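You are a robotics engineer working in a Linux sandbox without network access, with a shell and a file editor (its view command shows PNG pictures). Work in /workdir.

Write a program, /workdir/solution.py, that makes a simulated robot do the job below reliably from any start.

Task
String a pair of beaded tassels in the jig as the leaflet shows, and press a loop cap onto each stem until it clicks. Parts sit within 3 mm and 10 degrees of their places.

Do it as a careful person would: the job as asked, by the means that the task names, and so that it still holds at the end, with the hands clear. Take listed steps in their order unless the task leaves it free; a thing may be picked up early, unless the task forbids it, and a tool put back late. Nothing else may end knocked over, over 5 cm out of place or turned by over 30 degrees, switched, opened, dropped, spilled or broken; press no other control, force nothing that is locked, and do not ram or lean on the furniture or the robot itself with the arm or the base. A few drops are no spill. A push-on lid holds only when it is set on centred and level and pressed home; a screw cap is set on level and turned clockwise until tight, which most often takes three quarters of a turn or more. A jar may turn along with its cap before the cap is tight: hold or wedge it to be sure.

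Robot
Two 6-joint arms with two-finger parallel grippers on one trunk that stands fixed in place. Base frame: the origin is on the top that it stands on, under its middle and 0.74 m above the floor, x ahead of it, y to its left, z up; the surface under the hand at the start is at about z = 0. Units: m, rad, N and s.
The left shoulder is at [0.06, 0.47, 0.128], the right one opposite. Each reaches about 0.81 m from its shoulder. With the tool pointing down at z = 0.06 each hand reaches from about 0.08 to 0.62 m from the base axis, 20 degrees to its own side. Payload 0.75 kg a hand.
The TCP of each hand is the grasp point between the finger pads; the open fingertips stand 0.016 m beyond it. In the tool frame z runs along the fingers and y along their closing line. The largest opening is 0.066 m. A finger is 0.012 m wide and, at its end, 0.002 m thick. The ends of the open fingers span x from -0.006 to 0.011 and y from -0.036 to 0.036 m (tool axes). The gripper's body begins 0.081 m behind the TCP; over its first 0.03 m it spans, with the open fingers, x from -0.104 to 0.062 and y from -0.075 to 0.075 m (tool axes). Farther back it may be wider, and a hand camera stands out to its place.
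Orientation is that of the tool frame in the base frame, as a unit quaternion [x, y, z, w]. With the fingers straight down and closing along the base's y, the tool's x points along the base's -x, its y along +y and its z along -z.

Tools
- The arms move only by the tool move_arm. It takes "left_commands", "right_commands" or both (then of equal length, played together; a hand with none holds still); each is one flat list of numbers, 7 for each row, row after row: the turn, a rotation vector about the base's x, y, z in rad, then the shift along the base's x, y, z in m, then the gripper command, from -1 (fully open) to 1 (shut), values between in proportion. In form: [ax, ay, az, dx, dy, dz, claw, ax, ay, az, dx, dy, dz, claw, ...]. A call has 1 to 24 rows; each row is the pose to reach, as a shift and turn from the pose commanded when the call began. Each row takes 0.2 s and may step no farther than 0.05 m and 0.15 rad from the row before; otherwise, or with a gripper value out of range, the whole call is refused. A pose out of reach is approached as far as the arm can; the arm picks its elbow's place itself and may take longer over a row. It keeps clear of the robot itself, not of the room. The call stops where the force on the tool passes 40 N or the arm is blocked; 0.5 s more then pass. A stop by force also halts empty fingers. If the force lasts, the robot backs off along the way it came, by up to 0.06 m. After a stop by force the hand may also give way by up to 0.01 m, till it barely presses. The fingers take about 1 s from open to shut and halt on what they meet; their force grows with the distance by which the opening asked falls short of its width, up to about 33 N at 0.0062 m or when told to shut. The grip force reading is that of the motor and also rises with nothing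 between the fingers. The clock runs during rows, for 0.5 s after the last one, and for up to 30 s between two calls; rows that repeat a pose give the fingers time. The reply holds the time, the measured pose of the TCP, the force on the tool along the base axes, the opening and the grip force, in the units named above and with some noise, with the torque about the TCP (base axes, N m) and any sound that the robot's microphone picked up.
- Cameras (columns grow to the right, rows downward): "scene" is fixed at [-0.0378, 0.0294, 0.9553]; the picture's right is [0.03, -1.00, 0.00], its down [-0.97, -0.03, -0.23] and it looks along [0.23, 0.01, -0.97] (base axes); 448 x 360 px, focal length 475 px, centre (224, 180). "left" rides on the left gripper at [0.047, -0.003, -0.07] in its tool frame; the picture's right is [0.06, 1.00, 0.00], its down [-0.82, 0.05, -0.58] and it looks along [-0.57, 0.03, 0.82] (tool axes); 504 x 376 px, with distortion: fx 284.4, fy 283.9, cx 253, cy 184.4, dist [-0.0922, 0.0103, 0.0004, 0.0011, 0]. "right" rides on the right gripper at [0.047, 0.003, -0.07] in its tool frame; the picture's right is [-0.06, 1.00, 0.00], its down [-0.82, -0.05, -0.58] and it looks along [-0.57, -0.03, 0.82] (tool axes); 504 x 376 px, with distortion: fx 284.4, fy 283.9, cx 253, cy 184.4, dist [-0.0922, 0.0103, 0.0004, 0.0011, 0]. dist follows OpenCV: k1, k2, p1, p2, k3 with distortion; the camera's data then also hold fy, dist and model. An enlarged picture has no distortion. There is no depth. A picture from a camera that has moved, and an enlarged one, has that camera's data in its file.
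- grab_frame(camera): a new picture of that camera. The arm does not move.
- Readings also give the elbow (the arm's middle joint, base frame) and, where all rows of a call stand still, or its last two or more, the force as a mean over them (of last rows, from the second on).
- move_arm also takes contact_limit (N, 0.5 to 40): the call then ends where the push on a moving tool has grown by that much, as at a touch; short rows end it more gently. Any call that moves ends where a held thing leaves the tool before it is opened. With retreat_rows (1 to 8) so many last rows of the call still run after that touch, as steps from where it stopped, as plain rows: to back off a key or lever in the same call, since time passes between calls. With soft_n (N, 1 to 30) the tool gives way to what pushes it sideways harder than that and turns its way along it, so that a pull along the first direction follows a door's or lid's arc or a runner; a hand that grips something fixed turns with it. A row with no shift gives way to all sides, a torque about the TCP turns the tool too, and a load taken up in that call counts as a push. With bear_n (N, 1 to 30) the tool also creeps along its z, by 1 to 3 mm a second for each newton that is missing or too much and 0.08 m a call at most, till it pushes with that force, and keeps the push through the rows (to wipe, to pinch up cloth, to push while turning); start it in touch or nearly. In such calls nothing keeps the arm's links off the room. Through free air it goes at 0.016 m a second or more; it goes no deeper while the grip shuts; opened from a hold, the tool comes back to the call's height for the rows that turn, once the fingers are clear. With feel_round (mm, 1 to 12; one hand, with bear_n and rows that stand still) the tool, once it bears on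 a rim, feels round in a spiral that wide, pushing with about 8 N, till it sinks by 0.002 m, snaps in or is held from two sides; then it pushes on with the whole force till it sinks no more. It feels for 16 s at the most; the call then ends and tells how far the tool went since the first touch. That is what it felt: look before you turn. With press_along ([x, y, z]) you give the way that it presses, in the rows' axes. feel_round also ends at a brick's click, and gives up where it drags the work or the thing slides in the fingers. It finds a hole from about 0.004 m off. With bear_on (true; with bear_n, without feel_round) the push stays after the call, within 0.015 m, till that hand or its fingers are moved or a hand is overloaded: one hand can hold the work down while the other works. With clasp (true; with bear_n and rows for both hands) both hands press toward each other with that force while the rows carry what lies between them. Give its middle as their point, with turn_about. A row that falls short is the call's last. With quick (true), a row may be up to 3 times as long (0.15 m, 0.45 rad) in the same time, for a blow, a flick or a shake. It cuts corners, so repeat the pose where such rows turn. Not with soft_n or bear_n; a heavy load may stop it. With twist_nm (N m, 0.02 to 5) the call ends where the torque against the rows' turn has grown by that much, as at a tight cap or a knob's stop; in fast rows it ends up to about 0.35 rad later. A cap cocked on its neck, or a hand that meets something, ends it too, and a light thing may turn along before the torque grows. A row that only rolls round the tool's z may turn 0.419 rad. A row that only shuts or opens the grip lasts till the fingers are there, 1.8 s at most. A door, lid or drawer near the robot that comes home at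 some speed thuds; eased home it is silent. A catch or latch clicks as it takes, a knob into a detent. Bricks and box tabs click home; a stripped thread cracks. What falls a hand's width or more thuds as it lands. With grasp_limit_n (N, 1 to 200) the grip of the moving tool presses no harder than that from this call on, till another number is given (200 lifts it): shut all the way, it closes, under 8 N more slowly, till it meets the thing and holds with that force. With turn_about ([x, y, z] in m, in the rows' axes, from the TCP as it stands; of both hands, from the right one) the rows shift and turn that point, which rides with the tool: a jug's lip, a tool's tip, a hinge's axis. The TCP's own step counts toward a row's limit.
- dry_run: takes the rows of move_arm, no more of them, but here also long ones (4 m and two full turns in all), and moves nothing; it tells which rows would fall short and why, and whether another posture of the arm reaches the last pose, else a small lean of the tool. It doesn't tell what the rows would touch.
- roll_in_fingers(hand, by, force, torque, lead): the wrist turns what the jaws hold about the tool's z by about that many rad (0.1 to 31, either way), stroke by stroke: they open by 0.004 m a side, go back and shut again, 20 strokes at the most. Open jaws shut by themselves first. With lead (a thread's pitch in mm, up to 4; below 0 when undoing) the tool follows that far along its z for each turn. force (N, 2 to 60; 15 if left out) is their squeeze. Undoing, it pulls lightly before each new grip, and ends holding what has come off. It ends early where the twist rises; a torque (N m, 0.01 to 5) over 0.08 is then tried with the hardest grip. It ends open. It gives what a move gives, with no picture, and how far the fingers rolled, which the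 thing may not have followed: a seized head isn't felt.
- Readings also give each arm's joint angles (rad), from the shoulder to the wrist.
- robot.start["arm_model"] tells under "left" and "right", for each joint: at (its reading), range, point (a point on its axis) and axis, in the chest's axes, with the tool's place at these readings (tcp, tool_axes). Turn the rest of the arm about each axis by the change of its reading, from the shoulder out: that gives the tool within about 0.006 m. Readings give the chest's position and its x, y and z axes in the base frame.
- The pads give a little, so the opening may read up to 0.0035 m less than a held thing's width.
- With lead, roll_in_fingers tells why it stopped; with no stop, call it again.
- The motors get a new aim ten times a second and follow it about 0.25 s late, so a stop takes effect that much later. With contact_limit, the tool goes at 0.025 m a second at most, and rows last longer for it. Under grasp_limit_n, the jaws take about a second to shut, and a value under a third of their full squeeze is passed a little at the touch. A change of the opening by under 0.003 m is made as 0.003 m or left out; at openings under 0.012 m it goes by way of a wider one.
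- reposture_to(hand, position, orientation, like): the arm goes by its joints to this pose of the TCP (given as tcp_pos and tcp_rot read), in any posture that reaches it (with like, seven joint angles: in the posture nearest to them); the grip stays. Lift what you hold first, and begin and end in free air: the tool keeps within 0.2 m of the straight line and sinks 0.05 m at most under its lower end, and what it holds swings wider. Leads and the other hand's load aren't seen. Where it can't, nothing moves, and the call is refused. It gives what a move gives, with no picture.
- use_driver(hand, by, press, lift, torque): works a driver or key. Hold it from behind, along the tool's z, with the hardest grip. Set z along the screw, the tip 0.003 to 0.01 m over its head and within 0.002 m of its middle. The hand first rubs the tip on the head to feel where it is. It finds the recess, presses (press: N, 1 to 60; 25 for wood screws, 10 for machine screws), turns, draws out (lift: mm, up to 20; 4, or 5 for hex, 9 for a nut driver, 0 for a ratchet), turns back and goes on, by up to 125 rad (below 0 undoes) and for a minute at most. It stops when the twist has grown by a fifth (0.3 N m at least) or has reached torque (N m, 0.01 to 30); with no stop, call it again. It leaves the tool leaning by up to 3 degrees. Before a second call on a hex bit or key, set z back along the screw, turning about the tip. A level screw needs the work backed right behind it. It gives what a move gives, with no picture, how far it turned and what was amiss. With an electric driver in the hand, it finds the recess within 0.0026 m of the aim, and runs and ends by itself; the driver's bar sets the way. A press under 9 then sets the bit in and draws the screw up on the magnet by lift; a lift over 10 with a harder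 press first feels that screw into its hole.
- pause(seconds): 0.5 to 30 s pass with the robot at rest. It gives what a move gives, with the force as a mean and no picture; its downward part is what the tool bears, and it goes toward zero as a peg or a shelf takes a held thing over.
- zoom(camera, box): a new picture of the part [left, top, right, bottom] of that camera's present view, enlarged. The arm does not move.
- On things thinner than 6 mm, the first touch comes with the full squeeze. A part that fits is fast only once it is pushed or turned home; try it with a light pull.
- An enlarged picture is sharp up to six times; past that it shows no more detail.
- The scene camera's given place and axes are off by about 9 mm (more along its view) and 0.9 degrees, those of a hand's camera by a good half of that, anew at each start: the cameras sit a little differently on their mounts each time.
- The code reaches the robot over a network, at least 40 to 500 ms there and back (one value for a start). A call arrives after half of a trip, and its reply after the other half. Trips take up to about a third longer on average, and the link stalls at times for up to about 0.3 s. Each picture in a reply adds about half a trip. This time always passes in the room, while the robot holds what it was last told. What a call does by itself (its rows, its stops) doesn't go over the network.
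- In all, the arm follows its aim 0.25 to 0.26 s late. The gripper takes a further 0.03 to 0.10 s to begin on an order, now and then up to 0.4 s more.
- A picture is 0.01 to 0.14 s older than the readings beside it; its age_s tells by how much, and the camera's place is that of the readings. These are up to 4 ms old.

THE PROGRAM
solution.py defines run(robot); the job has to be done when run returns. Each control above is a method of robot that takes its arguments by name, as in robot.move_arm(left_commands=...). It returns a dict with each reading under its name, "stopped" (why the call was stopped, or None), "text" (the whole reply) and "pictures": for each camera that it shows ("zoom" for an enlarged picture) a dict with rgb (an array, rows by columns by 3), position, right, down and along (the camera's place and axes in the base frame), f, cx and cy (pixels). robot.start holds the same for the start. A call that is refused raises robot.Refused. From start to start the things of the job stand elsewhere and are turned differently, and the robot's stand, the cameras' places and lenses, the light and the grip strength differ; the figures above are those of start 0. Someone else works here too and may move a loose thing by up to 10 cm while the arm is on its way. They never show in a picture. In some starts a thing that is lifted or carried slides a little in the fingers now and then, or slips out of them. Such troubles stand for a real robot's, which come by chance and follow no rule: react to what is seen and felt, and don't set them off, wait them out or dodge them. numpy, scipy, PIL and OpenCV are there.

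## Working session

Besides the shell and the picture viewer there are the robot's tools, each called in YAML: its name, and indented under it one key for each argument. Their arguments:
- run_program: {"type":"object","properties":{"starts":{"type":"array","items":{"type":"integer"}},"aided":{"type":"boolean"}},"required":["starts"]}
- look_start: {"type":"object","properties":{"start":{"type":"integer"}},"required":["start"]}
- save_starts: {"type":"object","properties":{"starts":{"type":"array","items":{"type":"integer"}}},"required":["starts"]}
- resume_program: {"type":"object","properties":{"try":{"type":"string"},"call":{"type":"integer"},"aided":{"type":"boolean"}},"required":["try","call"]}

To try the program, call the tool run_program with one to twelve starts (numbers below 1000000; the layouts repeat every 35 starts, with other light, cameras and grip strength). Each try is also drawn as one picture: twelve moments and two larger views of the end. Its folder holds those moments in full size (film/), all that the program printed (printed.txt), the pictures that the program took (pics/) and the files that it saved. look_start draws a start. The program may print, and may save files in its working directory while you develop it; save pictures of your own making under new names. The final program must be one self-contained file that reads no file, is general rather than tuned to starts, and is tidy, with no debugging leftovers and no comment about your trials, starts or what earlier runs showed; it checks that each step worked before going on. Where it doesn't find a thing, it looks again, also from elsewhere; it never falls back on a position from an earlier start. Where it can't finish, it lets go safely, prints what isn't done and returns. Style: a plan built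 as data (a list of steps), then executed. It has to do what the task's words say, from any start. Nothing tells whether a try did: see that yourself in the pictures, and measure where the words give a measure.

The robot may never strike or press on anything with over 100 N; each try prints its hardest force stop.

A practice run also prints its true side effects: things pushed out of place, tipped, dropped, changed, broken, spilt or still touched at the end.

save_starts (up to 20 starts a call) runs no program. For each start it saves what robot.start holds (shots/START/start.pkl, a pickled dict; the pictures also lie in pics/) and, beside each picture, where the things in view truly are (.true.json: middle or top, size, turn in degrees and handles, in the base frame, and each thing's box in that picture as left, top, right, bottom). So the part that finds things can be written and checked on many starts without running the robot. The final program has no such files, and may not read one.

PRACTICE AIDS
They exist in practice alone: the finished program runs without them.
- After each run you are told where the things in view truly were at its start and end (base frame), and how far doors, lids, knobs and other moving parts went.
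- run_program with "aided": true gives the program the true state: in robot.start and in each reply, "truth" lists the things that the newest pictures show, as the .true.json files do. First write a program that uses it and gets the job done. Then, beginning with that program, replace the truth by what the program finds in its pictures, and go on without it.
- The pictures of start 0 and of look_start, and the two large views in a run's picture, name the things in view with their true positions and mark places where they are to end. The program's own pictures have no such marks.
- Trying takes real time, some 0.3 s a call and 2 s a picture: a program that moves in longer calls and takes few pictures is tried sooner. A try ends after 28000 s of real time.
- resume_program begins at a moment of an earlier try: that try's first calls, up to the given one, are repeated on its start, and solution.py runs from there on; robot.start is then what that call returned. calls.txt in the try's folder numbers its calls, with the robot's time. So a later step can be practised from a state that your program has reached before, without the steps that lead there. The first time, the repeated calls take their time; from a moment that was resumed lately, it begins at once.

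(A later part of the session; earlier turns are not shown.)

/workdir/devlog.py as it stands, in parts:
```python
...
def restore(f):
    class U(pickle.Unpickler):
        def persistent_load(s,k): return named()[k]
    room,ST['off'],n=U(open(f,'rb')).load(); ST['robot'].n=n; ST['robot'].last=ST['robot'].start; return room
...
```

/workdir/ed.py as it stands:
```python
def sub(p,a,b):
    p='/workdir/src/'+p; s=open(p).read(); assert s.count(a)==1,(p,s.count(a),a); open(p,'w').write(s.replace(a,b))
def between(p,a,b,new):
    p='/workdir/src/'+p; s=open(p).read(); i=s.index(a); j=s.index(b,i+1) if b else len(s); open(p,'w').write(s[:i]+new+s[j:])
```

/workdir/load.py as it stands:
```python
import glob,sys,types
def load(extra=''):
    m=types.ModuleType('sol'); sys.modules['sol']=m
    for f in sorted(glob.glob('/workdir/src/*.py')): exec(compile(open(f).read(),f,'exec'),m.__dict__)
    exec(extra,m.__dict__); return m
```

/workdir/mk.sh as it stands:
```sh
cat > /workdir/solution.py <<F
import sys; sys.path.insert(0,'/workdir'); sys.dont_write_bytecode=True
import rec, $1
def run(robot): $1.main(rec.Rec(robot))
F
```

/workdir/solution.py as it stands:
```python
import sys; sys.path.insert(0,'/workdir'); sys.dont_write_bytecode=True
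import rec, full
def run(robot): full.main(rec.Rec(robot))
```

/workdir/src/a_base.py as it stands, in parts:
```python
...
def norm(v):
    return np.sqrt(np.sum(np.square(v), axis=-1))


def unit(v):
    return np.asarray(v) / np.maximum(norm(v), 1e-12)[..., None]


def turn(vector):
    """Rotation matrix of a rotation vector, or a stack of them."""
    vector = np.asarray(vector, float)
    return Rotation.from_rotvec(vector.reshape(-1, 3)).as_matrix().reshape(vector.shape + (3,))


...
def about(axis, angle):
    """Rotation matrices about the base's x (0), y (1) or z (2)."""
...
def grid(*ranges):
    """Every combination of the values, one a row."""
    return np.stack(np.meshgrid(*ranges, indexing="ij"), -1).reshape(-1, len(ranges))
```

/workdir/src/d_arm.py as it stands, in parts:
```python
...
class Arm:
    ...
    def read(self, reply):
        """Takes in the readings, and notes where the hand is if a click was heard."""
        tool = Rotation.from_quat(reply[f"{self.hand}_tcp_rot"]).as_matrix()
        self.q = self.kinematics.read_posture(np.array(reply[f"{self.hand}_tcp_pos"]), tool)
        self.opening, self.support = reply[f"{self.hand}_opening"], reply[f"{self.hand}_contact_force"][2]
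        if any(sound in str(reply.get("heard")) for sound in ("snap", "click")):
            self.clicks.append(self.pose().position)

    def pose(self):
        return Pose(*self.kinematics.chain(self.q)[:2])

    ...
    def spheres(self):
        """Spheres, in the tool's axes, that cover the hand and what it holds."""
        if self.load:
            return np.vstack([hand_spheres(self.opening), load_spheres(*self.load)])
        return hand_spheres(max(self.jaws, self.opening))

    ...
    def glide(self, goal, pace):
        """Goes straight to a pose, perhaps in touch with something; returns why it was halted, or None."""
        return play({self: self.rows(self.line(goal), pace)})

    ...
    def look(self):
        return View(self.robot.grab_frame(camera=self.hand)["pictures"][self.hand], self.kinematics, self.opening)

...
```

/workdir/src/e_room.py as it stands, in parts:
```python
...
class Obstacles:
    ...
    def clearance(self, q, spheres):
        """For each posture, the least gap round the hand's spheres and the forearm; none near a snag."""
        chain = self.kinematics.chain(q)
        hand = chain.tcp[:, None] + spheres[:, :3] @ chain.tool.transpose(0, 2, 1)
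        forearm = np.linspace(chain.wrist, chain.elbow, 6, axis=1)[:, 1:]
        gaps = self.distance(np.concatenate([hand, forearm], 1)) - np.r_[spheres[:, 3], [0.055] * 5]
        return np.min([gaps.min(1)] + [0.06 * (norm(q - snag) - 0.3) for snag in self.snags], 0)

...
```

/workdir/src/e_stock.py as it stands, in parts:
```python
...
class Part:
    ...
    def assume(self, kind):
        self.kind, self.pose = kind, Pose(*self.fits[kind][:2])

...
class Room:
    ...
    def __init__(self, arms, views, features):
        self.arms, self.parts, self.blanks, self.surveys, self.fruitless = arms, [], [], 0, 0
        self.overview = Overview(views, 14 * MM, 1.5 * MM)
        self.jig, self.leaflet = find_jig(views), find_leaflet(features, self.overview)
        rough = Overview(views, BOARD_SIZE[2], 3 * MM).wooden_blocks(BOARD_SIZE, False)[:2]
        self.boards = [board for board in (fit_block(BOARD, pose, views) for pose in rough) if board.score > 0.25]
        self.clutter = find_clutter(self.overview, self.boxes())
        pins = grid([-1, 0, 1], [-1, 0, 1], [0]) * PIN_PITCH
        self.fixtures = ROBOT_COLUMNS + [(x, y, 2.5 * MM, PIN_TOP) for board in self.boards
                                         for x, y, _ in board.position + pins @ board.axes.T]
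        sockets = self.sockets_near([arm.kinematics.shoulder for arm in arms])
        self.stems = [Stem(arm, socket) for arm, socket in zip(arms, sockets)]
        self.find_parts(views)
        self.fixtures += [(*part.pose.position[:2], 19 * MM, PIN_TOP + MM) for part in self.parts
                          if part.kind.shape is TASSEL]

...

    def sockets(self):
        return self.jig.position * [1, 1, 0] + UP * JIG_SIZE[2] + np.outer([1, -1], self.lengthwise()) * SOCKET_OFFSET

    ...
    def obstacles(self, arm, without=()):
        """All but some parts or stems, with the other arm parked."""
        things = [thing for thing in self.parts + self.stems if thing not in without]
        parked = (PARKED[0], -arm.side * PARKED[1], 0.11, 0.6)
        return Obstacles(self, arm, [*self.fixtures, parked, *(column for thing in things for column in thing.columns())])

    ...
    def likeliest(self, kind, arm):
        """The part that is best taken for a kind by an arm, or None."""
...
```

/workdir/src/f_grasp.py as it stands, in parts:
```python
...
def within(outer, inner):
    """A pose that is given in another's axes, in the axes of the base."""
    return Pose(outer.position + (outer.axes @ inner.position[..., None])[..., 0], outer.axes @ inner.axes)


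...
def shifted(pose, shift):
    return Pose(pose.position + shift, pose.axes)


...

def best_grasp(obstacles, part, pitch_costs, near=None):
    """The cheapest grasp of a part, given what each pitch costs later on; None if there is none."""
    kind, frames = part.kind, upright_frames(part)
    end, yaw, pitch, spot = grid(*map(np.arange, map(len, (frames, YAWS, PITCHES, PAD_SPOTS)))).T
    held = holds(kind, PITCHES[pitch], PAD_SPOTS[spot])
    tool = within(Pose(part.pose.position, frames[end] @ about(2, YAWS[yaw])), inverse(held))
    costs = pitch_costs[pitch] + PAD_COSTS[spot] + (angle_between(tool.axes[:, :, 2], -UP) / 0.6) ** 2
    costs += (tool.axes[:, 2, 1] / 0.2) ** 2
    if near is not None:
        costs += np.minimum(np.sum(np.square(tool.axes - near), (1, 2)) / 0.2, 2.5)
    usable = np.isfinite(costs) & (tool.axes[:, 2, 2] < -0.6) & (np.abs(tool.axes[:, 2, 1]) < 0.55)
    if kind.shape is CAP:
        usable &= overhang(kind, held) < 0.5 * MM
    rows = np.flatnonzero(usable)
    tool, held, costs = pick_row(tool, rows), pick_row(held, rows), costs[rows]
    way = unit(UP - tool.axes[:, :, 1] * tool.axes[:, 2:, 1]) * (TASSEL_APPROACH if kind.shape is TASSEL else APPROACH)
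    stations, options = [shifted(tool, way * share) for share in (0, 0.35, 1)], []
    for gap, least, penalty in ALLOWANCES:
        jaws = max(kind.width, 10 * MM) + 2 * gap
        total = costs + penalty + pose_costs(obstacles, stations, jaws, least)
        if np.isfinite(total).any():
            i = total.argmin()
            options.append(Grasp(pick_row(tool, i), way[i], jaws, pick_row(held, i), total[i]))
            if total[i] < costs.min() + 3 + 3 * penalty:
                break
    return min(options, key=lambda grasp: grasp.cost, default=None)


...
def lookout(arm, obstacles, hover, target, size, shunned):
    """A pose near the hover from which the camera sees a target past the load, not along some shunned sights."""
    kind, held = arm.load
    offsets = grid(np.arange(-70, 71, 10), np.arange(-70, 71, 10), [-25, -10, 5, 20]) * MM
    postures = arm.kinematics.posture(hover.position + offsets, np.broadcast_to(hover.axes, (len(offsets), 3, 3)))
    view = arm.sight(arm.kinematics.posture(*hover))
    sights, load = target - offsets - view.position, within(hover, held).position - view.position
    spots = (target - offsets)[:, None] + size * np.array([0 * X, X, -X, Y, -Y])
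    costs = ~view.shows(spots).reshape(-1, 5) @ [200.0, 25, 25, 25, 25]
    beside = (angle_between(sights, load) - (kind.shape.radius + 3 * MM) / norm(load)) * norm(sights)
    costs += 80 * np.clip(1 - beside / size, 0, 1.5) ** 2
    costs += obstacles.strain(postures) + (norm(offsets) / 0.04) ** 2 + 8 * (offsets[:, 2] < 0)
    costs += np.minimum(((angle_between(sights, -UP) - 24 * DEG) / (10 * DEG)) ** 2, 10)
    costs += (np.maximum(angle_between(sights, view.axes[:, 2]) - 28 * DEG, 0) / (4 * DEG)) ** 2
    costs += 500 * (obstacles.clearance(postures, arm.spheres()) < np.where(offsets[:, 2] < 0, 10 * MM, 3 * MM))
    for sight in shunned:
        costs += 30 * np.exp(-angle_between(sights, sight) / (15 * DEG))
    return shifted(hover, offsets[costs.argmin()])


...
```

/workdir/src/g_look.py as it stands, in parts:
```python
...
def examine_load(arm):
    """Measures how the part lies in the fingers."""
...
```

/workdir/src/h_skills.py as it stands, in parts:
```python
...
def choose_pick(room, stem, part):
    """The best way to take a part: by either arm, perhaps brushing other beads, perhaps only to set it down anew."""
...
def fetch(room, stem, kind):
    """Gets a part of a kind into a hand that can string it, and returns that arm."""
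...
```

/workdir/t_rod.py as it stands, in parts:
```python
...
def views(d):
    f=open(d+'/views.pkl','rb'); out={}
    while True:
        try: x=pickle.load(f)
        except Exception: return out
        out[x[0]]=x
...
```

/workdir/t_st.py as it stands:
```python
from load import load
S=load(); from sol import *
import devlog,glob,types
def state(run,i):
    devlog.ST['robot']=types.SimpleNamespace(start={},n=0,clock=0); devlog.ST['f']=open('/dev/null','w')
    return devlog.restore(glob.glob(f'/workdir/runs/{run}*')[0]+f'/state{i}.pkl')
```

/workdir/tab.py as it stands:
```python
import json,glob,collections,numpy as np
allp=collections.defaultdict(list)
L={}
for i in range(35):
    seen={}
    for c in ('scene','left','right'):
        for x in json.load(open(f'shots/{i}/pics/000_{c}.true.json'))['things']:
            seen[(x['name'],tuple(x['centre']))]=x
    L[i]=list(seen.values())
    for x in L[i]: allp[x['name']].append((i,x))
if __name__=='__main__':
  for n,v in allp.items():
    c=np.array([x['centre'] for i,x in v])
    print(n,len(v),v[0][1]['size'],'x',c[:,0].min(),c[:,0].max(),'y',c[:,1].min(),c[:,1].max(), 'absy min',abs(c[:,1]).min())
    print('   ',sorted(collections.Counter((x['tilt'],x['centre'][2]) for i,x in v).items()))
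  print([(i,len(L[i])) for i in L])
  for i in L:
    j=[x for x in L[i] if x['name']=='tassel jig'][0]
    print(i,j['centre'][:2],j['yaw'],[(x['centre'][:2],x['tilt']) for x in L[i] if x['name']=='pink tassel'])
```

View /workdir/tmp/m.png

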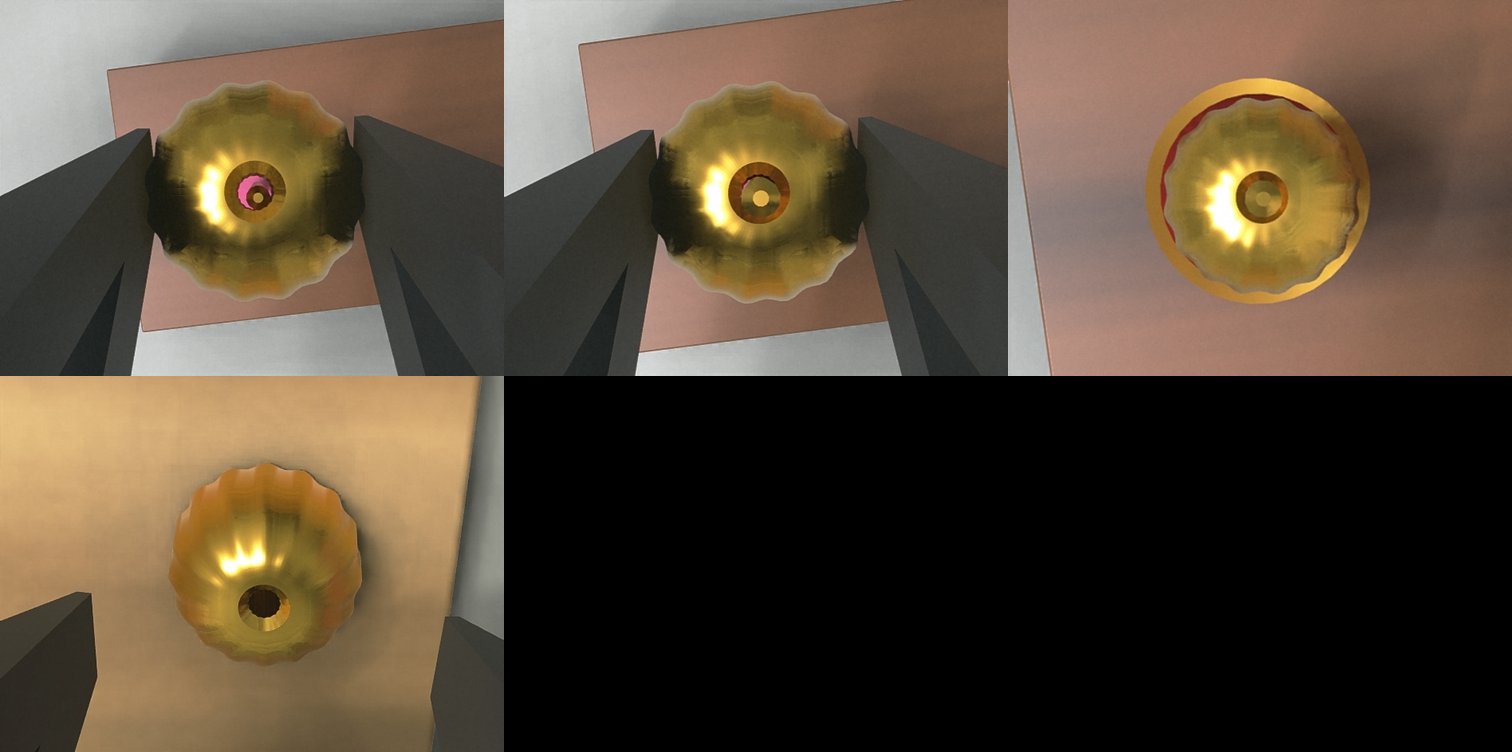

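```bash
cd /workdir && python3 - <<'E'
import pickle,cv2,numpy as np
from load import load
S=load()
fh=open('runs/023_start69/views.pkl','rb'); ims=[]
while True:
    try: r=pickle.load(fh)
    except EOFError: break
    if r[0] in (42,43,44): ims.append(cv2.imdecode(r[4].rgb,1)[...,::-1])
cv2.imwrite('tmp/m.png',np.hstack(ims))
E
```

```text
(no output)
```

View /workdir/tmp/m.png

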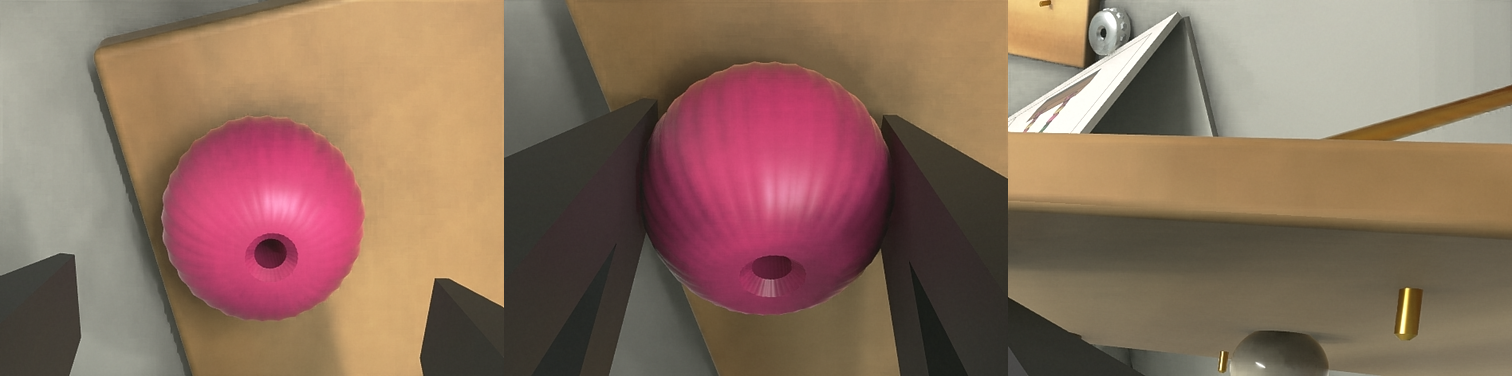

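```bash
cd /workdir && cat ed.py; cat > tmp/e.py <<'E'
import ed
ed.sub('src/e_stock.py','''        pins = grid([-1, 0, 1], [-1, 0, 1], [0]) * PIN_PITCH
        self.fixtures = ROBOT_COLUMNS + [(x, y, 2.5 * MM, PIN_TOP) for board in self.boards
                                         for x, y, _ in board.position + pins @ board.axes.T]
''','''        self.fixtures = ROBOT_COLUMNS + [(x, y, 2.5 * MM, z) for x, y, z in self.pins()]
''')
ed.sub('src/e_stock.py','''    def sockets(self):
''','''    def pins(self):
        """The tops of the boards' pins."""
        pattern = grid([-1, 0, 1], [-1, 0, 1], [0]) * PIN_PITCH
        feet = np.reshape([board.position + pattern @ board.axes.T for board in self.boards], (-1, 3))
        return feet * [1, 1, 0] + UP * PIN_TOP

    def sockets(self):
''')
ed.sub('src/f_grasp.py','''def best_grasp(obstacles''','''def pinches_pin(pins, part, tool):
    """For some tool poses: whether a pin beside a part would be caught between it and a finger."""
    away = norm((pins - part.pose.position)[:, :2])
    beside = pins[(away > 4 * MM) & (away < 30 * MM)]
    x, y, z = np.moveaxis((beside - tool.position[:, None]) @ tool.axes, -1, 0)
    return ((np.abs(x - 4 * MM) < 9 * MM) & (np.abs(np.abs(y) - part.kind.width / 2) < 7 * MM) & (z < 18 * MM)).any(1)


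def best_grasp(obstacles''')
ed.sub('src/f_grasp.py','''    costs += (tool.axes[:, 2, 1] / 0.2) ** 2
''','''    costs += (tool.axes[:, 2, 1] / 0.2) ** 2 + 10 * pinches_pin(obstacles.room.pins(), part, tool)
''')
ed.sub('src/f_grasp.py','''    costs += 500 * (obstacles.clearance(postures, arm.spheres()) < np.where(offsets[:, 2] < 0, 10 * MM, 3 * MM))
''','''    gaps = obstacles.clearance(postures, arm.spheres())
    costs += 500 * (gaps < np.where(offsets[:, 2] < 0, 10 * MM, 3 * MM)) + 200 * np.clip(1 - gaps / (13 * MM), 0, 1) ** 2
''')
E
PYTHONPATH=. python3 tmp/e.py; echo "023_start69 4 5" > tmp/resume.txt; sh mk.sh res
```

```text
def sub(p,a,b):
    p='/workdir/src/'+p; s=open(p).read(); assert s.count(a)==1,(p,s.count(a),a); open(p,'w').write(s.replace(a,b))
def between(p,a,b,new):
    p='/workdir/src/'+p; s=open(p).read(); i=s.index(a); j=s.index(b,i+1) if b else len(s); open(p,'w').write(s[:i]+new+s[j:])Traceback (most recent call last):
  File "/workdir/tmp/e.py", line 2, in <module>
    ed.sub('src/e_stock.py','''        pins = grid([-1, 0, 1], [-1, 0, 1], [0]) * PIN_PITCH
    ~~~~~~^^^^^^^^^^^^^^^^^^^^^^^^^^^^^^^^^^^^^^^^^^^^^^^^^^^^^^^^^^^^^^^^^^^^^^^^^^^^^^^^^
            self.fixtures = ROBOT_COLUMNS + [(x, y, 2.5 * MM, PIN_TOP) for board in self.boards
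            ^^^^^^^^^^^^^^^^^^^^^^^^^^^^^^^^^^^^^^^^^^^^^^^^^^^^^^^^^^^^^^^^^^^^^^^^^^^^^^^^^^^
                                             for x, y, _ in board.position + pins @ board.axes.T]
                                             ^^^^^^^^^^^^^^^^^^^^^^^^^^^^^^^^^^^^^^^^^^^^^^^^^^^^
    ''','''        self.fixtures = ROBOT_COLUMNS + [(x, y, 2.5 * MM, z) for x, y, z in self.pins()]
    ^^^^^^^^^^^^^^^^^^^^^^^^^^^^^^^^^^^^^^^^^^^^^^^^^^^^^^^^^^^^^^^^^^^^^^^^^^^^^^^^^^^^^^^^^^^^^^^
    ''')
    ^^^^
  File "/workdir/ed.py", line 2, in sub
    p='/workdir/src/'+p; s=open(p).read(); assert s.count(a)==1,(p,s.count(a),a); open(p,'w').write(s.replace(a,b))
                           ~~~~^^^
FileNotFoundError: [Errno 2] No such file or directory: '/workdir/src/src/e_stock.py'
```

resume_program:
  try: "023_start69"
  call: 172
  aided: true

```text
start 69: the program ran to its end; ended at 767 s after 315 calls; force stops 0; side effects: none; picture: runs/024_start69/film.png
truly, at the start (base frame, m): tassel jig middle [0.241, 0.145, 0.021], turned -158.0 degrees; pink tassel middle [0.309, 0.361, 0.09], turned 90.0 degrees; brass bell cap middle [0.253, 0.361, 0.016], turned 90.0 degrees; pink silk ball middle [0.318, 0.245, 0.02], turned -95.0 degrees; stone spacer middle [0.109, 0.338, 0.005], turned -154.0 degrees; green drum bead middle [0.197, 0.361, 0.019], turned 90.0 degrees; stone spacer middle [0.161, 0.359, 0.005], turned -80.0 degrees; pearl bead middle [0.253, 0.305, 0.015], turned 90.0 degrees; pink tassel middle [0.309, -0.181, 0.09], turned 90.0 degrees; brass bell cap middle [0.253, -0.181, 0.016], turned 90.0 degrees; pink silk ball middle [0.212, -0.137, 0.02], turned -45.0 degrees; stone spacer middle [0.177, -0.036, 0.009], turned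 -57.0 degrees; green drum bead middle [0.35, -0.096, 0.01], turned 92.0 degrees; stone spacer middle [0.334, -0.033, 0.005], turned 23.0 degrees; pearl bead middle [0.18, -0.188, 0.015], turned 110.0 degrees; yellow t-shirt middle [0.322, -0.394, 0.009], its own corners (two of the hem, then the upper outer ends) [[0.388, -0.273, 0.002], [0.381, -0.275, 0.016], [0.459, -0.375, 0.009], [0.468, -0.385, 0.01]], the middle of its top edge [0.226, -0.297, 0.023], 32% lying open
truly, at the end (base frame, m): tassel jig middle [0.241, 0.145, 0.021], turned -158.0 degrees; pink tassel middle [0.287, 0.163, 0.096], turned 59.0 degrees; brass bell cap middle [0.288, 0.164, 0.084], turned 88.0 degrees; pink silk ball middle [0.288, 0.163, 0.104], turned 41.0 degrees; stone spacer middle [0.109, 0.338, 0.005], turned -154.0 degrees; green drum bead middle [0.575, 0.082, 0.01], turned -41.0 degrees; stone spacer middle [0.156, 0.361, 0.005], turned -85.0 degrees; pearl bead middle [0.513, 0.173, 0.009], turned -71.0 degrees; pink tassel middle [0.195, 0.127, 0.096], turned 116.0 degrees; brass bell cap middle [0.195, 0.126, 0.084], turned 24.0 degrees; pink silk ball middle [0.102, -0.228, 0.02], turned -58.0 degrees; stone spacer middle [0.177, -0.042, 0.005], turned -68.0 degrees; green drum bead middle [0.306, -0.245, 0.01], turned 73.0 degrees; stone spacer middle [0.281, -0.064, 0.005], turned -20.0 degrees; pearl bead middle [0.06, -0.27, 0.015], turned 97.0 degrees; brass loop cap middle [0.12, 0.374, 0.006], turned -48.0 degrees
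Trouble on the left stem: the silk ball does not go on.
Trouble on the left stem: the silk ball does not go on.
Trouble on the left stem: the silk ball does not go on.
[]
```

```bash
cd /workdir && sed -i "s#'src/#'#" tmp/e.py && PYTHONPATH=. python3 tmp/e.py && cat > tmp/t69b.py <<'E'
from t_st import *
np.set_printoptions(precision=1,suppress=True,linewidth=200)
room=state('023_start69',4)
stem=room.stems[0]; kind=KINDS['silk ball']; part=room.likeliest(kind,stem.arm); part.assume(kind)
part.pose=Pose(np.array([.3165,.245,.0196]),np.eye(3)); part.known=True
p=choose_pick(room,stem,part); g=p.grasp
P=(room.pins()-g.tool.position)@g.tool.axes
print(p.arm.hand,p.cost,g.held.position*1e3,P[np.argmin(norm(P))]*1e3)
E
PYTHONPATH=.:$PYTHONPATH python3 tmp/t69b.py
```

```text
left 0.5049863919274435 [4. 0. 8.] [10.1 -5.4 12.6]
```

```bash
cd /workdir && sed -i 's/part.kind.width \/ 2) < 7 \* MM/part.kind.width \/ 2) < 10 * MM/' src/f_grasp.py && PYTHONPATH=.:$PYTHONPATH python3 tmp/t69b.py; cat > exp8.py <<'E'
from load import load
S=load(); import devlog,glob
from sol import *
def main(robot):
    devlog.ST['robot']=robot
    room=devlog.restore(glob.glob('/workdir/runs/023_start69*')[0]+'/state4.pkl')
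    arm=fetch(room,room.stems[0],KINDS['silk ball'])
    examine_load(arm)
    print(robot.last[arm.hand+'_contact_force'],[(t['name'],t['centre'],t['tilt']) for t in robot.last.get('truth',[])])
E
sh mk.sh exp8
```

```text
left 0.7621662669052922 [4. 0. 8.] [-3.3 -2.6 13.3]
```

resume_program:
  try: "023_start69"
  call: 172
  aided: true

```text
start 69: the program crashed; ended at 317 s after 9 calls; force stops 0; side effects: tassel ball is still touched; picture: runs/025_start69/film.png
truly, at the start (base frame, m): tassel jig middle [0.241, 0.145, 0.021], turned -158.0 degrees; pink tassel middle [0.309, 0.361, 0.09], turned 90.0 degrees; brass bell cap middle [0.253, 0.361, 0.016], turned 90.0 degrees; pink silk ball middle [0.318, 0.245, 0.02], turned -95.0 degrees; stone spacer middle [0.109, 0.338, 0.005], turned -154.0 degrees; green drum bead middle [0.197, 0.361, 0.019], turned 90.0 degrees; stone spacer middle [0.161, 0.359, 0.005], turned -80.0 degrees; pearl bead middle [0.253, 0.305, 0.015], turned 90.0 degrees; pink tassel middle [0.309, -0.181, 0.09], turned 90.0 degrees; brass bell cap middle [0.253, -0.181, 0.016], turned 90.0 degrees; pink silk ball middle [0.212, -0.137, 0.02], turned -45.0 degrees; stone spacer middle [0.177, -0.036, 0.009], turned -57.0 degrees; green drum bead middle [0.35, -0.096, 0.01], turned 92.0 degrees; stone spacer middle [0.334, -0.033, 0.005], turned 23.0 degrees; pearl bead middle [0.18, -0.188, 0.015], turned 110.0 degrees; yellow t-shirt middle [0.322, -0.394, 0.009], its own corners (two of the hem, then the upper outer ends) [[0.388, -0.273, 0.002], [0.381, -0.275, 0.016], [0.459, -0.375, 0.009], [0.468, -0.385, 0.01]], the middle of its top edge [0.226, -0.297, 0.023], 32% lying open
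truly, at the end (base frame, m): tassel jig middle [0.241, 0.145, 0.021], turned -158.0 degrees; pink tassel middle [0.288, 0.163, 0.096], turned 53.0 degrees; brass bell cap middle [0.289, 0.164, 0.084], turned 77.0 degrees; pink silk ball middle [0.317, 0.245, 0.053], turned -96.0 degrees; stone spacer middle [0.109, 0.338, 0.005], turned -154.0 degrees; green drum bead middle [0.199, 0.36, 0.025], turned 91.0 degrees; stone spacer middle [0.161, 0.359, 0.005], turned -81.0 degrees; pearl bead middle [0.254, 0.304, 0.034], turned 90.0 degrees; pink tassel middle [0.195, 0.127, 0.096], turned 116.0 degrees; brass bell cap middle [0.195, 0.126, 0.084], turned 24.0 degrees; pink silk ball middle [0.212, -0.138, 0.02], turned -46.0 degrees; stone spacer middle [0.177, -0.037, 0.009], turned -57.0 degrees; green drum bead middle [0.35, -0.096, 0.01], turned 92.0 degrees; stone spacer middle [0.334, -0.033, 0.005], turned 23.0 degrees; pearl bead middle [0.179, -0.189, 0.015], turned 109.0 degrees; brass loop cap middle [0.117, 0.313, 0.007], turned 0.0 degrees
Traceback (most recent call last):
  File "solution.py", line 3, in run
    def run(robot): exp8.main(rec.Rec(robot))
                    ~~~~~~~~~^^^^^^^^^^^^^^^^
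  File "/workdir/exp8.py", line 9, in main
    print(robot.last[arm.hand+'_contact_force'],[(t['name'],t['centre'],t['tilt']) for t in robot.last.get('truth',[])])
          ~~~~~~~~~~^^^^^^^^^^^^^^^^^^^^^^^^^^^
KeyError: 'left_contact_force'
```

```bash
cd /workdir && cat runs/024_start69/dev.txt | sed 's/ [0-9]*s [0-9]*r\]/]/; s/  */ /g; s/\[ /[/g' | grep -v "target rod\|crossing" | cut -c1-150 | awk 'NR<14 || /TROUBLE|put down|shut|done|examine/' | head -60; cat tmp/pins.py
```

```text
[172] STEP 4 set the silk ball in place 0
[172] pick silk ball [318.3 243.7 16.6] known False left direct True cost 0.9
[174] examine silk ball #1 0.77 at [316.2 244.7 19.8] moved [-2.1 0.9 3.2] tilt 5 [('silk', 1, 0, 0, 5)] {'tasse': -1, 'silk ': 51} 1 pink
[174] pick silk ball [316.2 244.7 19.8] known True left direct True cost 0.5
[178] grasp miss [-0.3 -0.4 0.1] cost 0.5 jaws 37 tilt 0 pitch 0 spot [4. 0. 8.]
[179] shut opening 24.5 force 26.0 
[181] held silk ball #2 0.64 at [2.6 -0.1 7.6] moved [-0.7 -1.1 -0.7] turned 61 pitch -11 roll -60 
[191] held silk ball #7 0.49 at [3.4 -0. 7.4] moved [0.8 0.1 -0.2] turned 53 pitch -37 roll -11 
[199] hover miss [1.2 0.1 1.1] F [1.4, 3.1, 1.6] op 24.5 
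[200] down miss [3.3 -2.2 10.3] F [6.0, -3.2, 16.0] op 24.5 
[202] held silk ball #8 0.31 at [3.1 -0.1 8.4] moved [-0.3 -0. 1. ] turned 3 pitch -38 roll -8 
[208] held silk ball #11 0.31 at [2.9 -0.1 8.8] moved [-0.2 0. 0.5] turned 1 pitch -38 roll -7 
[213] hover miss [-0.1 -0.3 0. ] F [-0.8, -0.7, -5.6] op 24.5 
[259] TROUBLE the silk ball does not go on
[266] put down silk ball [300.3 59.6 14.5]
[268] examine silk ball #29 0.72 at [300.2 58.7 14.7] moved [-0.1 -0.9 0.2] tilt 79 [('silk', -1, -1, -2, 81)] {'silk ': 36} 1 pink
[270] examine silk ball #30 0.55 at [299.1 56.3 11.2] moved [-1.2 -2.4 -3.3] tilt 1 [('silk', 0, 1, 2, 81)] {'silk ': 62} 2 pink
[272] examine silk ball #31 0.49 at [299.3 56.6 11.8] moved [0.3 0.3 0.6] tilt 1 [('silk', 0, 1, 1, 81)] {'silk ': 29} 3 pink
[276] shut opening 24.6 force 25.7 
[353] TROUBLE the silk ball does not go on
[360] put down silk ball [260.8 40.5 15. ]
[362] examine silk ball #56 0.57 at [262.1 41.4 11.5] moved [1.3 0.9 -3.5] tilt 2 [('silk', -1, -1, 1, 139)] {'silk ': 30} 1 pink
[368] shut opening 24.2 force 26.1 
[450] TROUBLE the silk ball does not go on
[457] put down silk ball [299.9 60.4 14.5]
[459] examine silk ball #87 0.80 at [301.3 60.7 11.2] moved [1.4 0.4 -3.4] tilt 41 [('silk', 1, -1, 2, 139)] {'silk ': 52} 1 pink
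[461] examine silk ball #88 0.75 at [301.7 60.9 12.4] moved [0.5 0.2 1.1] tilt 41 [('silk', 0, -2, 1, 139)] {'silk ': 102} 2 pink
[463] examine silk ball #89 0.80 at [301.2 61. 11.2] moved [-0.6 0.1 -1.2] tilt 41 [('silk', 1, -2, 2, 139)] {'silk ': 49} 3 pink
[468] shut opening 24.5 force 26.2 
[486] done [('pink', -1, 0, 96, 0), ('bell', 0, 1, 84, 0), ('silk', 0, 0, 104, 180)]
from tab import L
import numpy as np
R={'brass bell cap':12.8,'pink silk ball':13,'blue silk ball':13,'stone spacer':9.6,'green drum bead':10.2,'red drum bead':10.2,'pearl bead':8.5,'brass loop cap':6.4}
for i in range(35):
    T=L[i]; P=[]
    for t in T:
        if t['name']=='pink tassel':
            c=np.array(t['centre'][:2]); a=np.radians(t['yaw']-90); Rm=np.array([[np.cos(a),-np.sin(a)],[np.sin(a),np.cos(a)]]); s=np.sign(c[1])
            P+=[c+Rm@[-.056*u,-.056*v*s] for u in range(3) for v in range(3) if u or v]
    for t in T:
        if t['name'] in R:
            d=np.linalg.norm(np.array(P)-t['centre'][:2],axis=1).min()*1e3
            if 2<d<R[t['name']]+2.5: print(i,t['name'],t['centre'],'tilt',t['tilt'],'pin at %.1f'%d,'gap %.1f'%(d-R[t['name']]))
```

View /workdir/runs/025_start69/film.png

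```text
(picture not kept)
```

```bash
cd /workdir && PYTHONPATH=.:$PYTHONPATH python3 tmp/pins.py; cat rec.py; cat > tmp/e.py <<'E'
import ed
ed.between('f_grasp.py','def pinches_pin','def best_grasp','')
ed.sub('f_grasp.py',' + 10 * pinches_pin(obstacles.room.pins(), part, tool)','')
E
PYTHONPATH=. python3 tmp/e.py
```

```text
4 pink silk ball [0.312, 0.293, 0.02] tilt 0 pin at 12.4 gap -0.6
6 pearl bead [0.248, 0.264, 0.015] tilt 0 pin at 10.3 gap 1.8
7 stone spacer [0.318, 0.155, 0.013] tilt 0 pin at 10.8 gap 1.2
8 stone spacer [0.319, -0.175, 0.013] tilt 0 pin at 10.0 gap 0.4
9 pink silk ball [0.283, -0.115, 0.02] tilt 0 pin at 15.5 gap 2.5
11 green drum bead [0.314, -0.233, 0.02] tilt 1 pin at 9.4 gap -0.8
13 brass bell cap [0.314, 0.252, 0.016] tilt 0 pin at 14.2 gap 1.4
16 pink silk ball [0.233, -0.223, 0.02] tilt 0 pin at 14.1 gap 1.1
19 pink silk ball [0.311, 0.185, 0.02] tilt 0 pin at 14.1 gap 1.1
20 brass bell cap [0.239, 0.26, 0.016] tilt 0 pin at 13.6 gap 0.8
22 brass bell cap [0.233, 0.3, 0.016] tilt 0 pin at 14.9 gap 2.1
23 green drum bead [0.206, 0.249, 0.019] tilt 0 pin at 10.8 gap 0.6
24 pearl bead [0.243, 0.258, 0.015] tilt 0 pin at 10.4 gap 1.9
25 stone spacer [0.256, -0.215, 0.013] tilt 0 pin at 10.4 gap 0.8
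25 green drum bead [0.261, -0.289, 0.019] tilt 0 pin at 11.3 gap 1.1
30 stone spacer [0.242, 0.258, 0.013] tilt 0 pin at 11.4 gap 1.8
30 green drum bead [0.319, -0.198, 0.019] tilt 0 pin at 12.2 gap 2.0
31 green drum bead [0.304, -0.165, 0.019] tilt 0 pin at 11.2 gap 1.0
33 green drum bead [0.253, -0.29, 0.019] tilt 0 pin at 10.8 gap 0.6
34 pink silk ball [0.318, 0.245, 0.02] tilt 1 pin at 9.8 gap -3.2
"""development only: records calls for replay"""
import pickle,cv2,numpy as np,time
def pack(r):
    r=dict(r)
    if 'pictures' in r: r['pictures']={k:{**v,'rgb':cv2.imencode('.png',v['rgb'],[cv2.IMWRITE_PNG_COMPRESSION,1])[1]} for k,v in r['pictures'].items()}
    return r
def unpack(r):
    r=dict(r)
    if 'pictures' in r: r['pictures']={k:{**v,'rgb':cv2.imdecode(v['rgb'],1)} for k,v in r['pictures'].items()}
    return r
class Rec:
    def __init__(s,robot):
        s._r=robot; s.start=robot.start; s.Refused=robot.Refused; s.f=open('log.pkl','wb'); s.n=0; s.clock=0; s.truth={}; s.put(('start',{},pack(robot.start)))
    def put(s,x): pickle.dump(x,s.f); s.f.flush()
    def __getattr__(s,name):
        def call(**kw):
            try: r=getattr(s._r,name)(**kw)
            except s.Refused as e:
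                s.put((name,kw,{'refused':str(e)})); raise
            s.n+=1; s.clock=r.get('clock',s.clock); s.last=r; s.put((name,kw,pack(r))); return r
        return call
def read(run):
    out=[]; f=open(run+'/log.pkl','rb')
    while True:
        try: out.append(pickle.load(f))
        except Exception: return out
class End(BaseException): pass
class Replay:
    class Refused(Exception): pass
    def __init__(s,run): s.L=read(run); s.start=unpack(s.L[0][2]); s.i=0; s.n=0; s.clock=0
    def __getattr__(s,name):
        def call(**kw):
            s.i+=1
            if s.i>=len(s.L) or s.L[s.i][0]!=name: raise End(f'replay ends at {s.i}: {name}')
            r=s.L[s.i][2]
            if 'refused' in r: raise s.Refused(r['refused'])
            s.n+=1; s.clock=r.get('clock',s.clock); s.last=r; return unpack(r)
        return call
```

```bash
cd /workdir && cat > exp8.py <<'E'
from load import load
S=load(); import devlog,glob
from sol import *
def show(robot,arm,tag):
    arm.look()
    T=robot.last.get('truth',[]); robot.pause(seconds=0.5)
    print(tag,robot.last[arm.hand+'_contact_force'],round(arm.opening*1e3,1),[(t['name'][:9],t['centre'],t['tilt'],t['yaw']) for t in T if t['centre'][1]>.2 and ('silk' in t['name'] or 'pearl' in t['name'] or 'drum' in t['name'])])
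def main(robot):
    mode,ang,dep=open('/workdir/tmp/mode.txt').read().split(); ang=float(ang); dep=float(dep)
    devlog.ST['robot']=robot
    room=devlog.restore(glob.glob('/workdir/runs/023_start69*')[0]+'/state4.pkl')
    lift=Arm.lift; Arm.lift=lambda *a,**k:None
    arm=fetch(room,room.stems[0],KINDS['silk ball']); Arm.lift=lift
    here=arm.pose(); centre=within(here,arm.load[1]).position
    pin=min(room.pins(),key=lambda p:norm(p-centre)); away=unit((centre-pin)*[1,1,0])
    print('away in tool',away@here.axes,norm((centre-pin)[:2]))
    show(robot,arm,'gripped')
    foot=centre-UP*arm.load[0].foot
    arm.glide(shifted(here,-UP*dep*MM),0.3); show(robot,arm,'pressed')
    for a in (ang/3,ang*2/3,ang):
        lean=turn(np.cross(UP,away)*a*DEG) if mode=='roll' else turn(UP*a*DEG)
        goal=Pose(foot+lean@(here.position-foot),lean@here.axes)
        print(arm.glide(shifted(goal,-UP*dep*MM),0.3)); show(robot,arm,f'turned {a}')
    arm.lift(15*MM,0.3); show(robot,arm,'lifted')
    arm.lift(15*MM,0.3); show(robot,arm,'lifted')
E
echo "roll 27 8" > tmp/mode.txt; sh mk.sh exp8
```

```text
(no output)
```

resume_program:
  try: "023_start69"
  call: 172
  aided: true

```text
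start 69: the program ran to its end; ended at 333 s after 25 calls; force stops 0; side effects: tassel ball is still touched; picture: runs/026_start69/film.png
truly, at the start (base frame, m): tassel jig middle [0.241, 0.145, 0.021], turned -158.0 degrees; pink tassel middle [0.309, 0.361, 0.09], turned 90.0 degrees; brass bell cap middle [0.253, 0.361, 0.016], turned 90.0 degrees; pink silk ball middle [0.318, 0.245, 0.02], turned -95.0 degrees; stone spacer middle [0.109, 0.338, 0.005], turned -154.0 degrees; green drum bead middle [0.197, 0.361, 0.019], turned 90.0 degrees; stone spacer middle [0.161, 0.359, 0.005], turned -80.0 degrees; pearl bead middle [0.253, 0.305, 0.015], turned 90.0 degrees; pink tassel middle [0.309, -0.181, 0.09], turned 90.0 degrees; brass bell cap middle [0.253, -0.181, 0.016], turned 90.0 degrees; pink silk ball middle [0.212, -0.137, 0.02], turned -45.0 degrees; stone spacer middle [0.177, -0.036, 0.009], turned -57.0 degrees; green drum bead middle [0.35, -0.096, 0.01], turned 92.0 degrees; stone spacer middle [0.334, -0.033, 0.005], turned 23.0 degrees; pearl bead middle [0.18, -0.188, 0.015], turned 110.0 degrees; yellow t-shirt middle [0.322, -0.394, 0.009], its own corners (two of the hem, then the upper outer ends) [[0.388, -0.273, 0.002], [0.381, -0.275, 0.016], [0.459, -0.375, 0.009], [0.468, -0.385, 0.01]], the middle of its top edge [0.226, -0.297, 0.023], 32% lying open
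truly, at the end (base frame, m): tassel jig middle [0.241, 0.145, 0.021], turned -158.0 degrees; pink tassel middle [0.288, 0.163, 0.096], turned 53.0 degrees; brass bell cap middle [0.289, 0.164, 0.084], turned 77.0 degrees; pink silk ball middle [0.325, 0.242, 0.05], turned -95.0 degrees; stone spacer middle [0.109, 0.338, 0.005], turned -154.0 degrees; green drum bead middle [0.193, 0.353, 0.019], turned 90.0 degrees; stone spacer middle [0.102, 0.358, 0.005], turned -80.0 degrees; pearl bead middle [0.252, 0.3, 0.015], turned 90.0 degrees; pink tassel middle [0.195, 0.127, 0.096], turned 116.0 degrees; brass bell cap middle [0.195, 0.126, 0.084], turned 24.0 degrees; pink silk ball middle [0.212, -0.138, 0.02], turned -46.0 degrees; stone spacer middle [0.177, -0.037, 0.009], turned -57.0 degrees; green drum bead middle [0.35, -0.096, 0.01], turned 92.0 degrees; stone spacer middle [0.334, -0.033, 0.005], turned 23.0 degrees; pearl bead middle [0.179, -0.189, 0.015], turned 109.0 degrees; brass loop cap middle [0.143, 0.258, 0.007], turned -70.0 degrees
away in tool [ 0.1 -1.  -0. ] 0.007892524117432197
gripped [-0.3, 0.6, 0.5] 24.5 [('pink silk', [0.316, 0.247, 0.02], 5, -95.0), ('green dru', [0.194, 0.361, 0.019], 0, 90.0), ('pearl bea', [0.251, 0.306, 0.015], 0, 90.0)]
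pressed [-3.0, -1.0, 19.7] 24.4 [('pink silk', [0.317, 0.246, 0.02], 4, -95.0), ('green dru', [0.196, 0.361, 0.019], 0, 90.0), ('pearl bea', [0.252, 0.306, 0.015], 0, 90.0)]
None
turned 9.0 [-7.9, 7.6, 15.8] 24.5 [('pink silk', [0.319, 0.245, 0.019], 1, -95.0), ('green dru', [0.197, 0.36, 0.019], 0, 90.0), ('pearl bea', [0.254, 0.305, 0.015], 0, 90.0)]
None
turned 18.0 [-10.1, 7.9, 18.3] 24.4 [('pink silk', [0.323, 0.243, 0.022], 9, -94.0), ('green dru', [0.199, 0.356, 0.037], 8, 90.0), ('pearl bea', [0.256, 0.302, 0.026], 8, 90.0)]
None
turned 27.0 [-8.0, 5.8, 20.8] 24.4 [('pink silk', [0.325, 0.242, 0.023], 17, -95.0), ('green dru', [0.193, 0.353, 0.019], 0, 90.0), ('pearl bea', [0.252, 0.3, 0.015], 0, 90.0)]
lifted [0.5, -0.3, -6.8] 24.5 [('pink silk', [0.325, 0.242, 0.034], 17, -95.0), ('green dru', [0.193, 0.353, 0.019], 0, 90.0), ('pearl bea', [0.252, 0.3, 0.015], 0, 90.0)]
lifted [0.6, -0.9, -6.7] 24.5 [('pink silk', [0.325, 0.242, 0.049], 17, -95.0), ('green dru', [0.193, 0.353, 0.019], 0, 90.0), ('pearl bea', [0.252, 0.3, 0.015], 0, 90.0)]
```

```bash
cd /workdir && python3 - <<'E'
s=open('exp8.py').read()
s=s.replace("lean=turn(np.cross(UP,away)*a*DEG) if mode=='roll' else turn(UP*a*DEG)","lean=turn(np.cross(UP,about(2,float(mode)*DEG)@away)*a*DEG) if mode!='twist' else turn(UP*a*DEG)")
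s=s.replace("for a in (ang/3,ang*2/3,ang):","for a in np.linspace(0,ang,6)[1:]:").replace("print(arm.glide(shifted(goal,-UP*dep*MM),0.3))","arm.glide(shifted(goal,-UP*dep*MM),0.3)")
open('exp8.py','w').write(s)
E
echo "twist 40 8" > tmp/mode.txt
```

```text
(no output)
```

resume_program:
  try: "023_start69"
  call: 172
  aided: true

```text
start 69: the program ran to its end; ended at 339 s after 31 calls; force stops 0; side effects: tassel ball is still touched; picture: runs/027_start69/film.png
truly, at the start (base frame, m): tassel jig middle [0.241, 0.145, 0.021], turned -158.0 degrees; pink tassel middle [0.309, 0.361, 0.09], turned 90.0 degrees; brass bell cap middle [0.253, 0.361, 0.016], turned 90.0 degrees; pink silk ball middle [0.318, 0.245, 0.02], turned -95.0 degrees; stone spacer middle [0.109, 0.338, 0.005], turned -154.0 degrees; green drum bead middle [0.197, 0.361, 0.019], turned 90.0 degrees; stone spacer middle [0.161, 0.359, 0.005], turned -80.0 degrees; pearl bead middle [0.253, 0.305, 0.015], turned 90.0 degrees; pink tassel middle [0.309, -0.181, 0.09], turned 90.0 degrees; brass bell cap middle [0.253, -0.181, 0.016], turned 90.0 degrees; pink silk ball middle [0.212, -0.137, 0.02], turned -45.0 degrees; stone spacer middle [0.177, -0.036, 0.009], turned -57.0 degrees; green drum bead middle [0.35, -0.096, 0.01], turned 92.0 degrees; stone spacer middle [0.334, -0.033, 0.005], turned 23.0 degrees; pearl bead middle [0.18, -0.188, 0.015], turned 110.0 degrees; yellow t-shirt middle [0.322, -0.394, 0.009], its own corners (two of the hem, then the upper outer ends) [[0.388, -0.273, 0.002], [0.381, -0.275, 0.016], [0.459, -0.375, 0.009], [0.468, -0.385, 0.01]], the middle of its top edge [0.226, -0.297, 0.023], 32% lying open
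truly, at the end (base frame, m): tassel jig middle [0.241, 0.145, 0.021], turned -158.0 degrees; pink tassel middle [0.288, 0.163, 0.096], turned 53.0 degrees; brass bell cap middle [0.289, 0.164, 0.084], turned 77.0 degrees; pink silk ball middle [0.319, 0.247, 0.05], turned -59.0 degrees; stone spacer middle [0.109, 0.338, 0.005], turned -154.0 degrees; green drum bead middle [0.198, 0.356, 0.024], turned 84.0 degrees; stone spacer middle [0.159, 0.359, 0.005], turned -80.0 degrees; pearl bead middle [0.254, 0.3, 0.033], turned 90.0 degrees; pink tassel middle [0.195, 0.127, 0.096], turned 116.0 degrees; brass bell cap middle [0.195, 0.126, 0.084], turned 24.0 degrees; pink silk ball middle [0.212, -0.138, 0.02], turned -46.0 degrees; stone spacer middle [0.177, -0.037, 0.009], turned -57.0 degrees; green drum bead middle [0.35, -0.096, 0.01], turned 92.0 degrees; stone spacer middle [0.334, -0.033, 0.005], turned 23.0 degrees; pearl bead middle [0.179, -0.189, 0.015], turned 109.0 degrees; brass loop cap middle [0.064, 0.252, 0.007], turned 33.0 degrees
away in tool [ 0.1 -1.   0. ] 0.007982357551799655
gripped [-2.2, 3.5, 3.7] 24.5 [('pink silk', [0.316, 0.245, 0.02], 5, -95.0), ('green dru', [0.195, 0.36, 0.019], 0, 90.0), ('pearl bea', [0.252, 0.304, 0.015], 0, 90.0)]
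pressed [-4.5, 5.3, 21.2] 24.6 [('pink silk', [0.317, 0.245, 0.02], 4, -95.0), ('green dru', [0.195, 0.359, 0.019], 0, 90.0), ('pearl bea', [0.252, 0.303, 0.015], 0, 90.0)]
turned 8.0 [-2.6, 2.3, 21.3] 24.4 [('pink silk', [0.318, 0.245, 0.02], 4, -87.0), ('green dru', [0.196, 0.358, 0.019], 0, 90.0), ('pearl bea', [0.253, 0.302, 0.015], 0, 90.0)]
turned 16.0 [-1.8, 2.8, 21.7] 24.4 [('pink silk', [0.319, 0.245, 0.02], 4, -80.0), ('green dru', [0.196, 0.357, 0.019], 0, 90.0), ('pearl bea', [0.253, 0.301, 0.015], 0, 90.0)]
turned 24.0 [-0.1, 2.5, 20.8] 24.4 [('pink silk', [0.319, 0.246, 0.02], 4, -71.0), ('green dru', [0.196, 0.356, 0.019], 0, 90.0), ('pearl bea', [0.253, 0.301, 0.015], 0, 91.0)]
turned 32.0 [-2.0, 4.2, 20.9] 24.4 [('pink silk', [0.32, 0.247, 0.02], 3, -63.0), ('green dru', [0.197, 0.356, 0.019], 0, 90.0), ('pearl bea', [0.253, 0.3, 0.015], 0, 90.0)]
turned 40.0 [-2.6, 3.8, 17.5] 24.4 [('pink silk', [0.32, 0.247, 0.02], 5, -56.0), ('green dru', [0.197, 0.355, 0.019], 0, 90.0), ('pearl bea', [0.254, 0.3, 0.015], 0, 90.0)]
lifted [0.5, -1.4, -7.6] 24.5 [('pink silk', [0.319, 0.248, 0.035], 5, -57.0), ('green dru', [0.198, 0.358, 0.022], 5, 87.0), ('pearl bea', [0.254, 0.301, 0.024], 5, 89.0)]
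lifted [1.2, 0.1, -8.2] 24.4 [('pink silk', [0.319, 0.247, 0.049], 12, -59.0), ('green dru', [0.197, 0.355, 0.024], 10, 82.0), ('pearl bea', [0.253, 0.3, 0.032], 10, 90.0)]
```

```bash
cd /workdir && python3 - <<'E'
s=open('exp8.py').read()
s=s.replace("mode,ang,dep=","mode,ang,dep,tw=")
s=s.replace("        goal=Pose(foot+","        lean=lean@turn(UP*float(tw)*DEG*a/ang)\n        goal=Pose(foot+")
open('exp8.py','w').write(s)
E
echo "0 30 8 -75" > tmp/mode.txt
```

```text
(no output)
```

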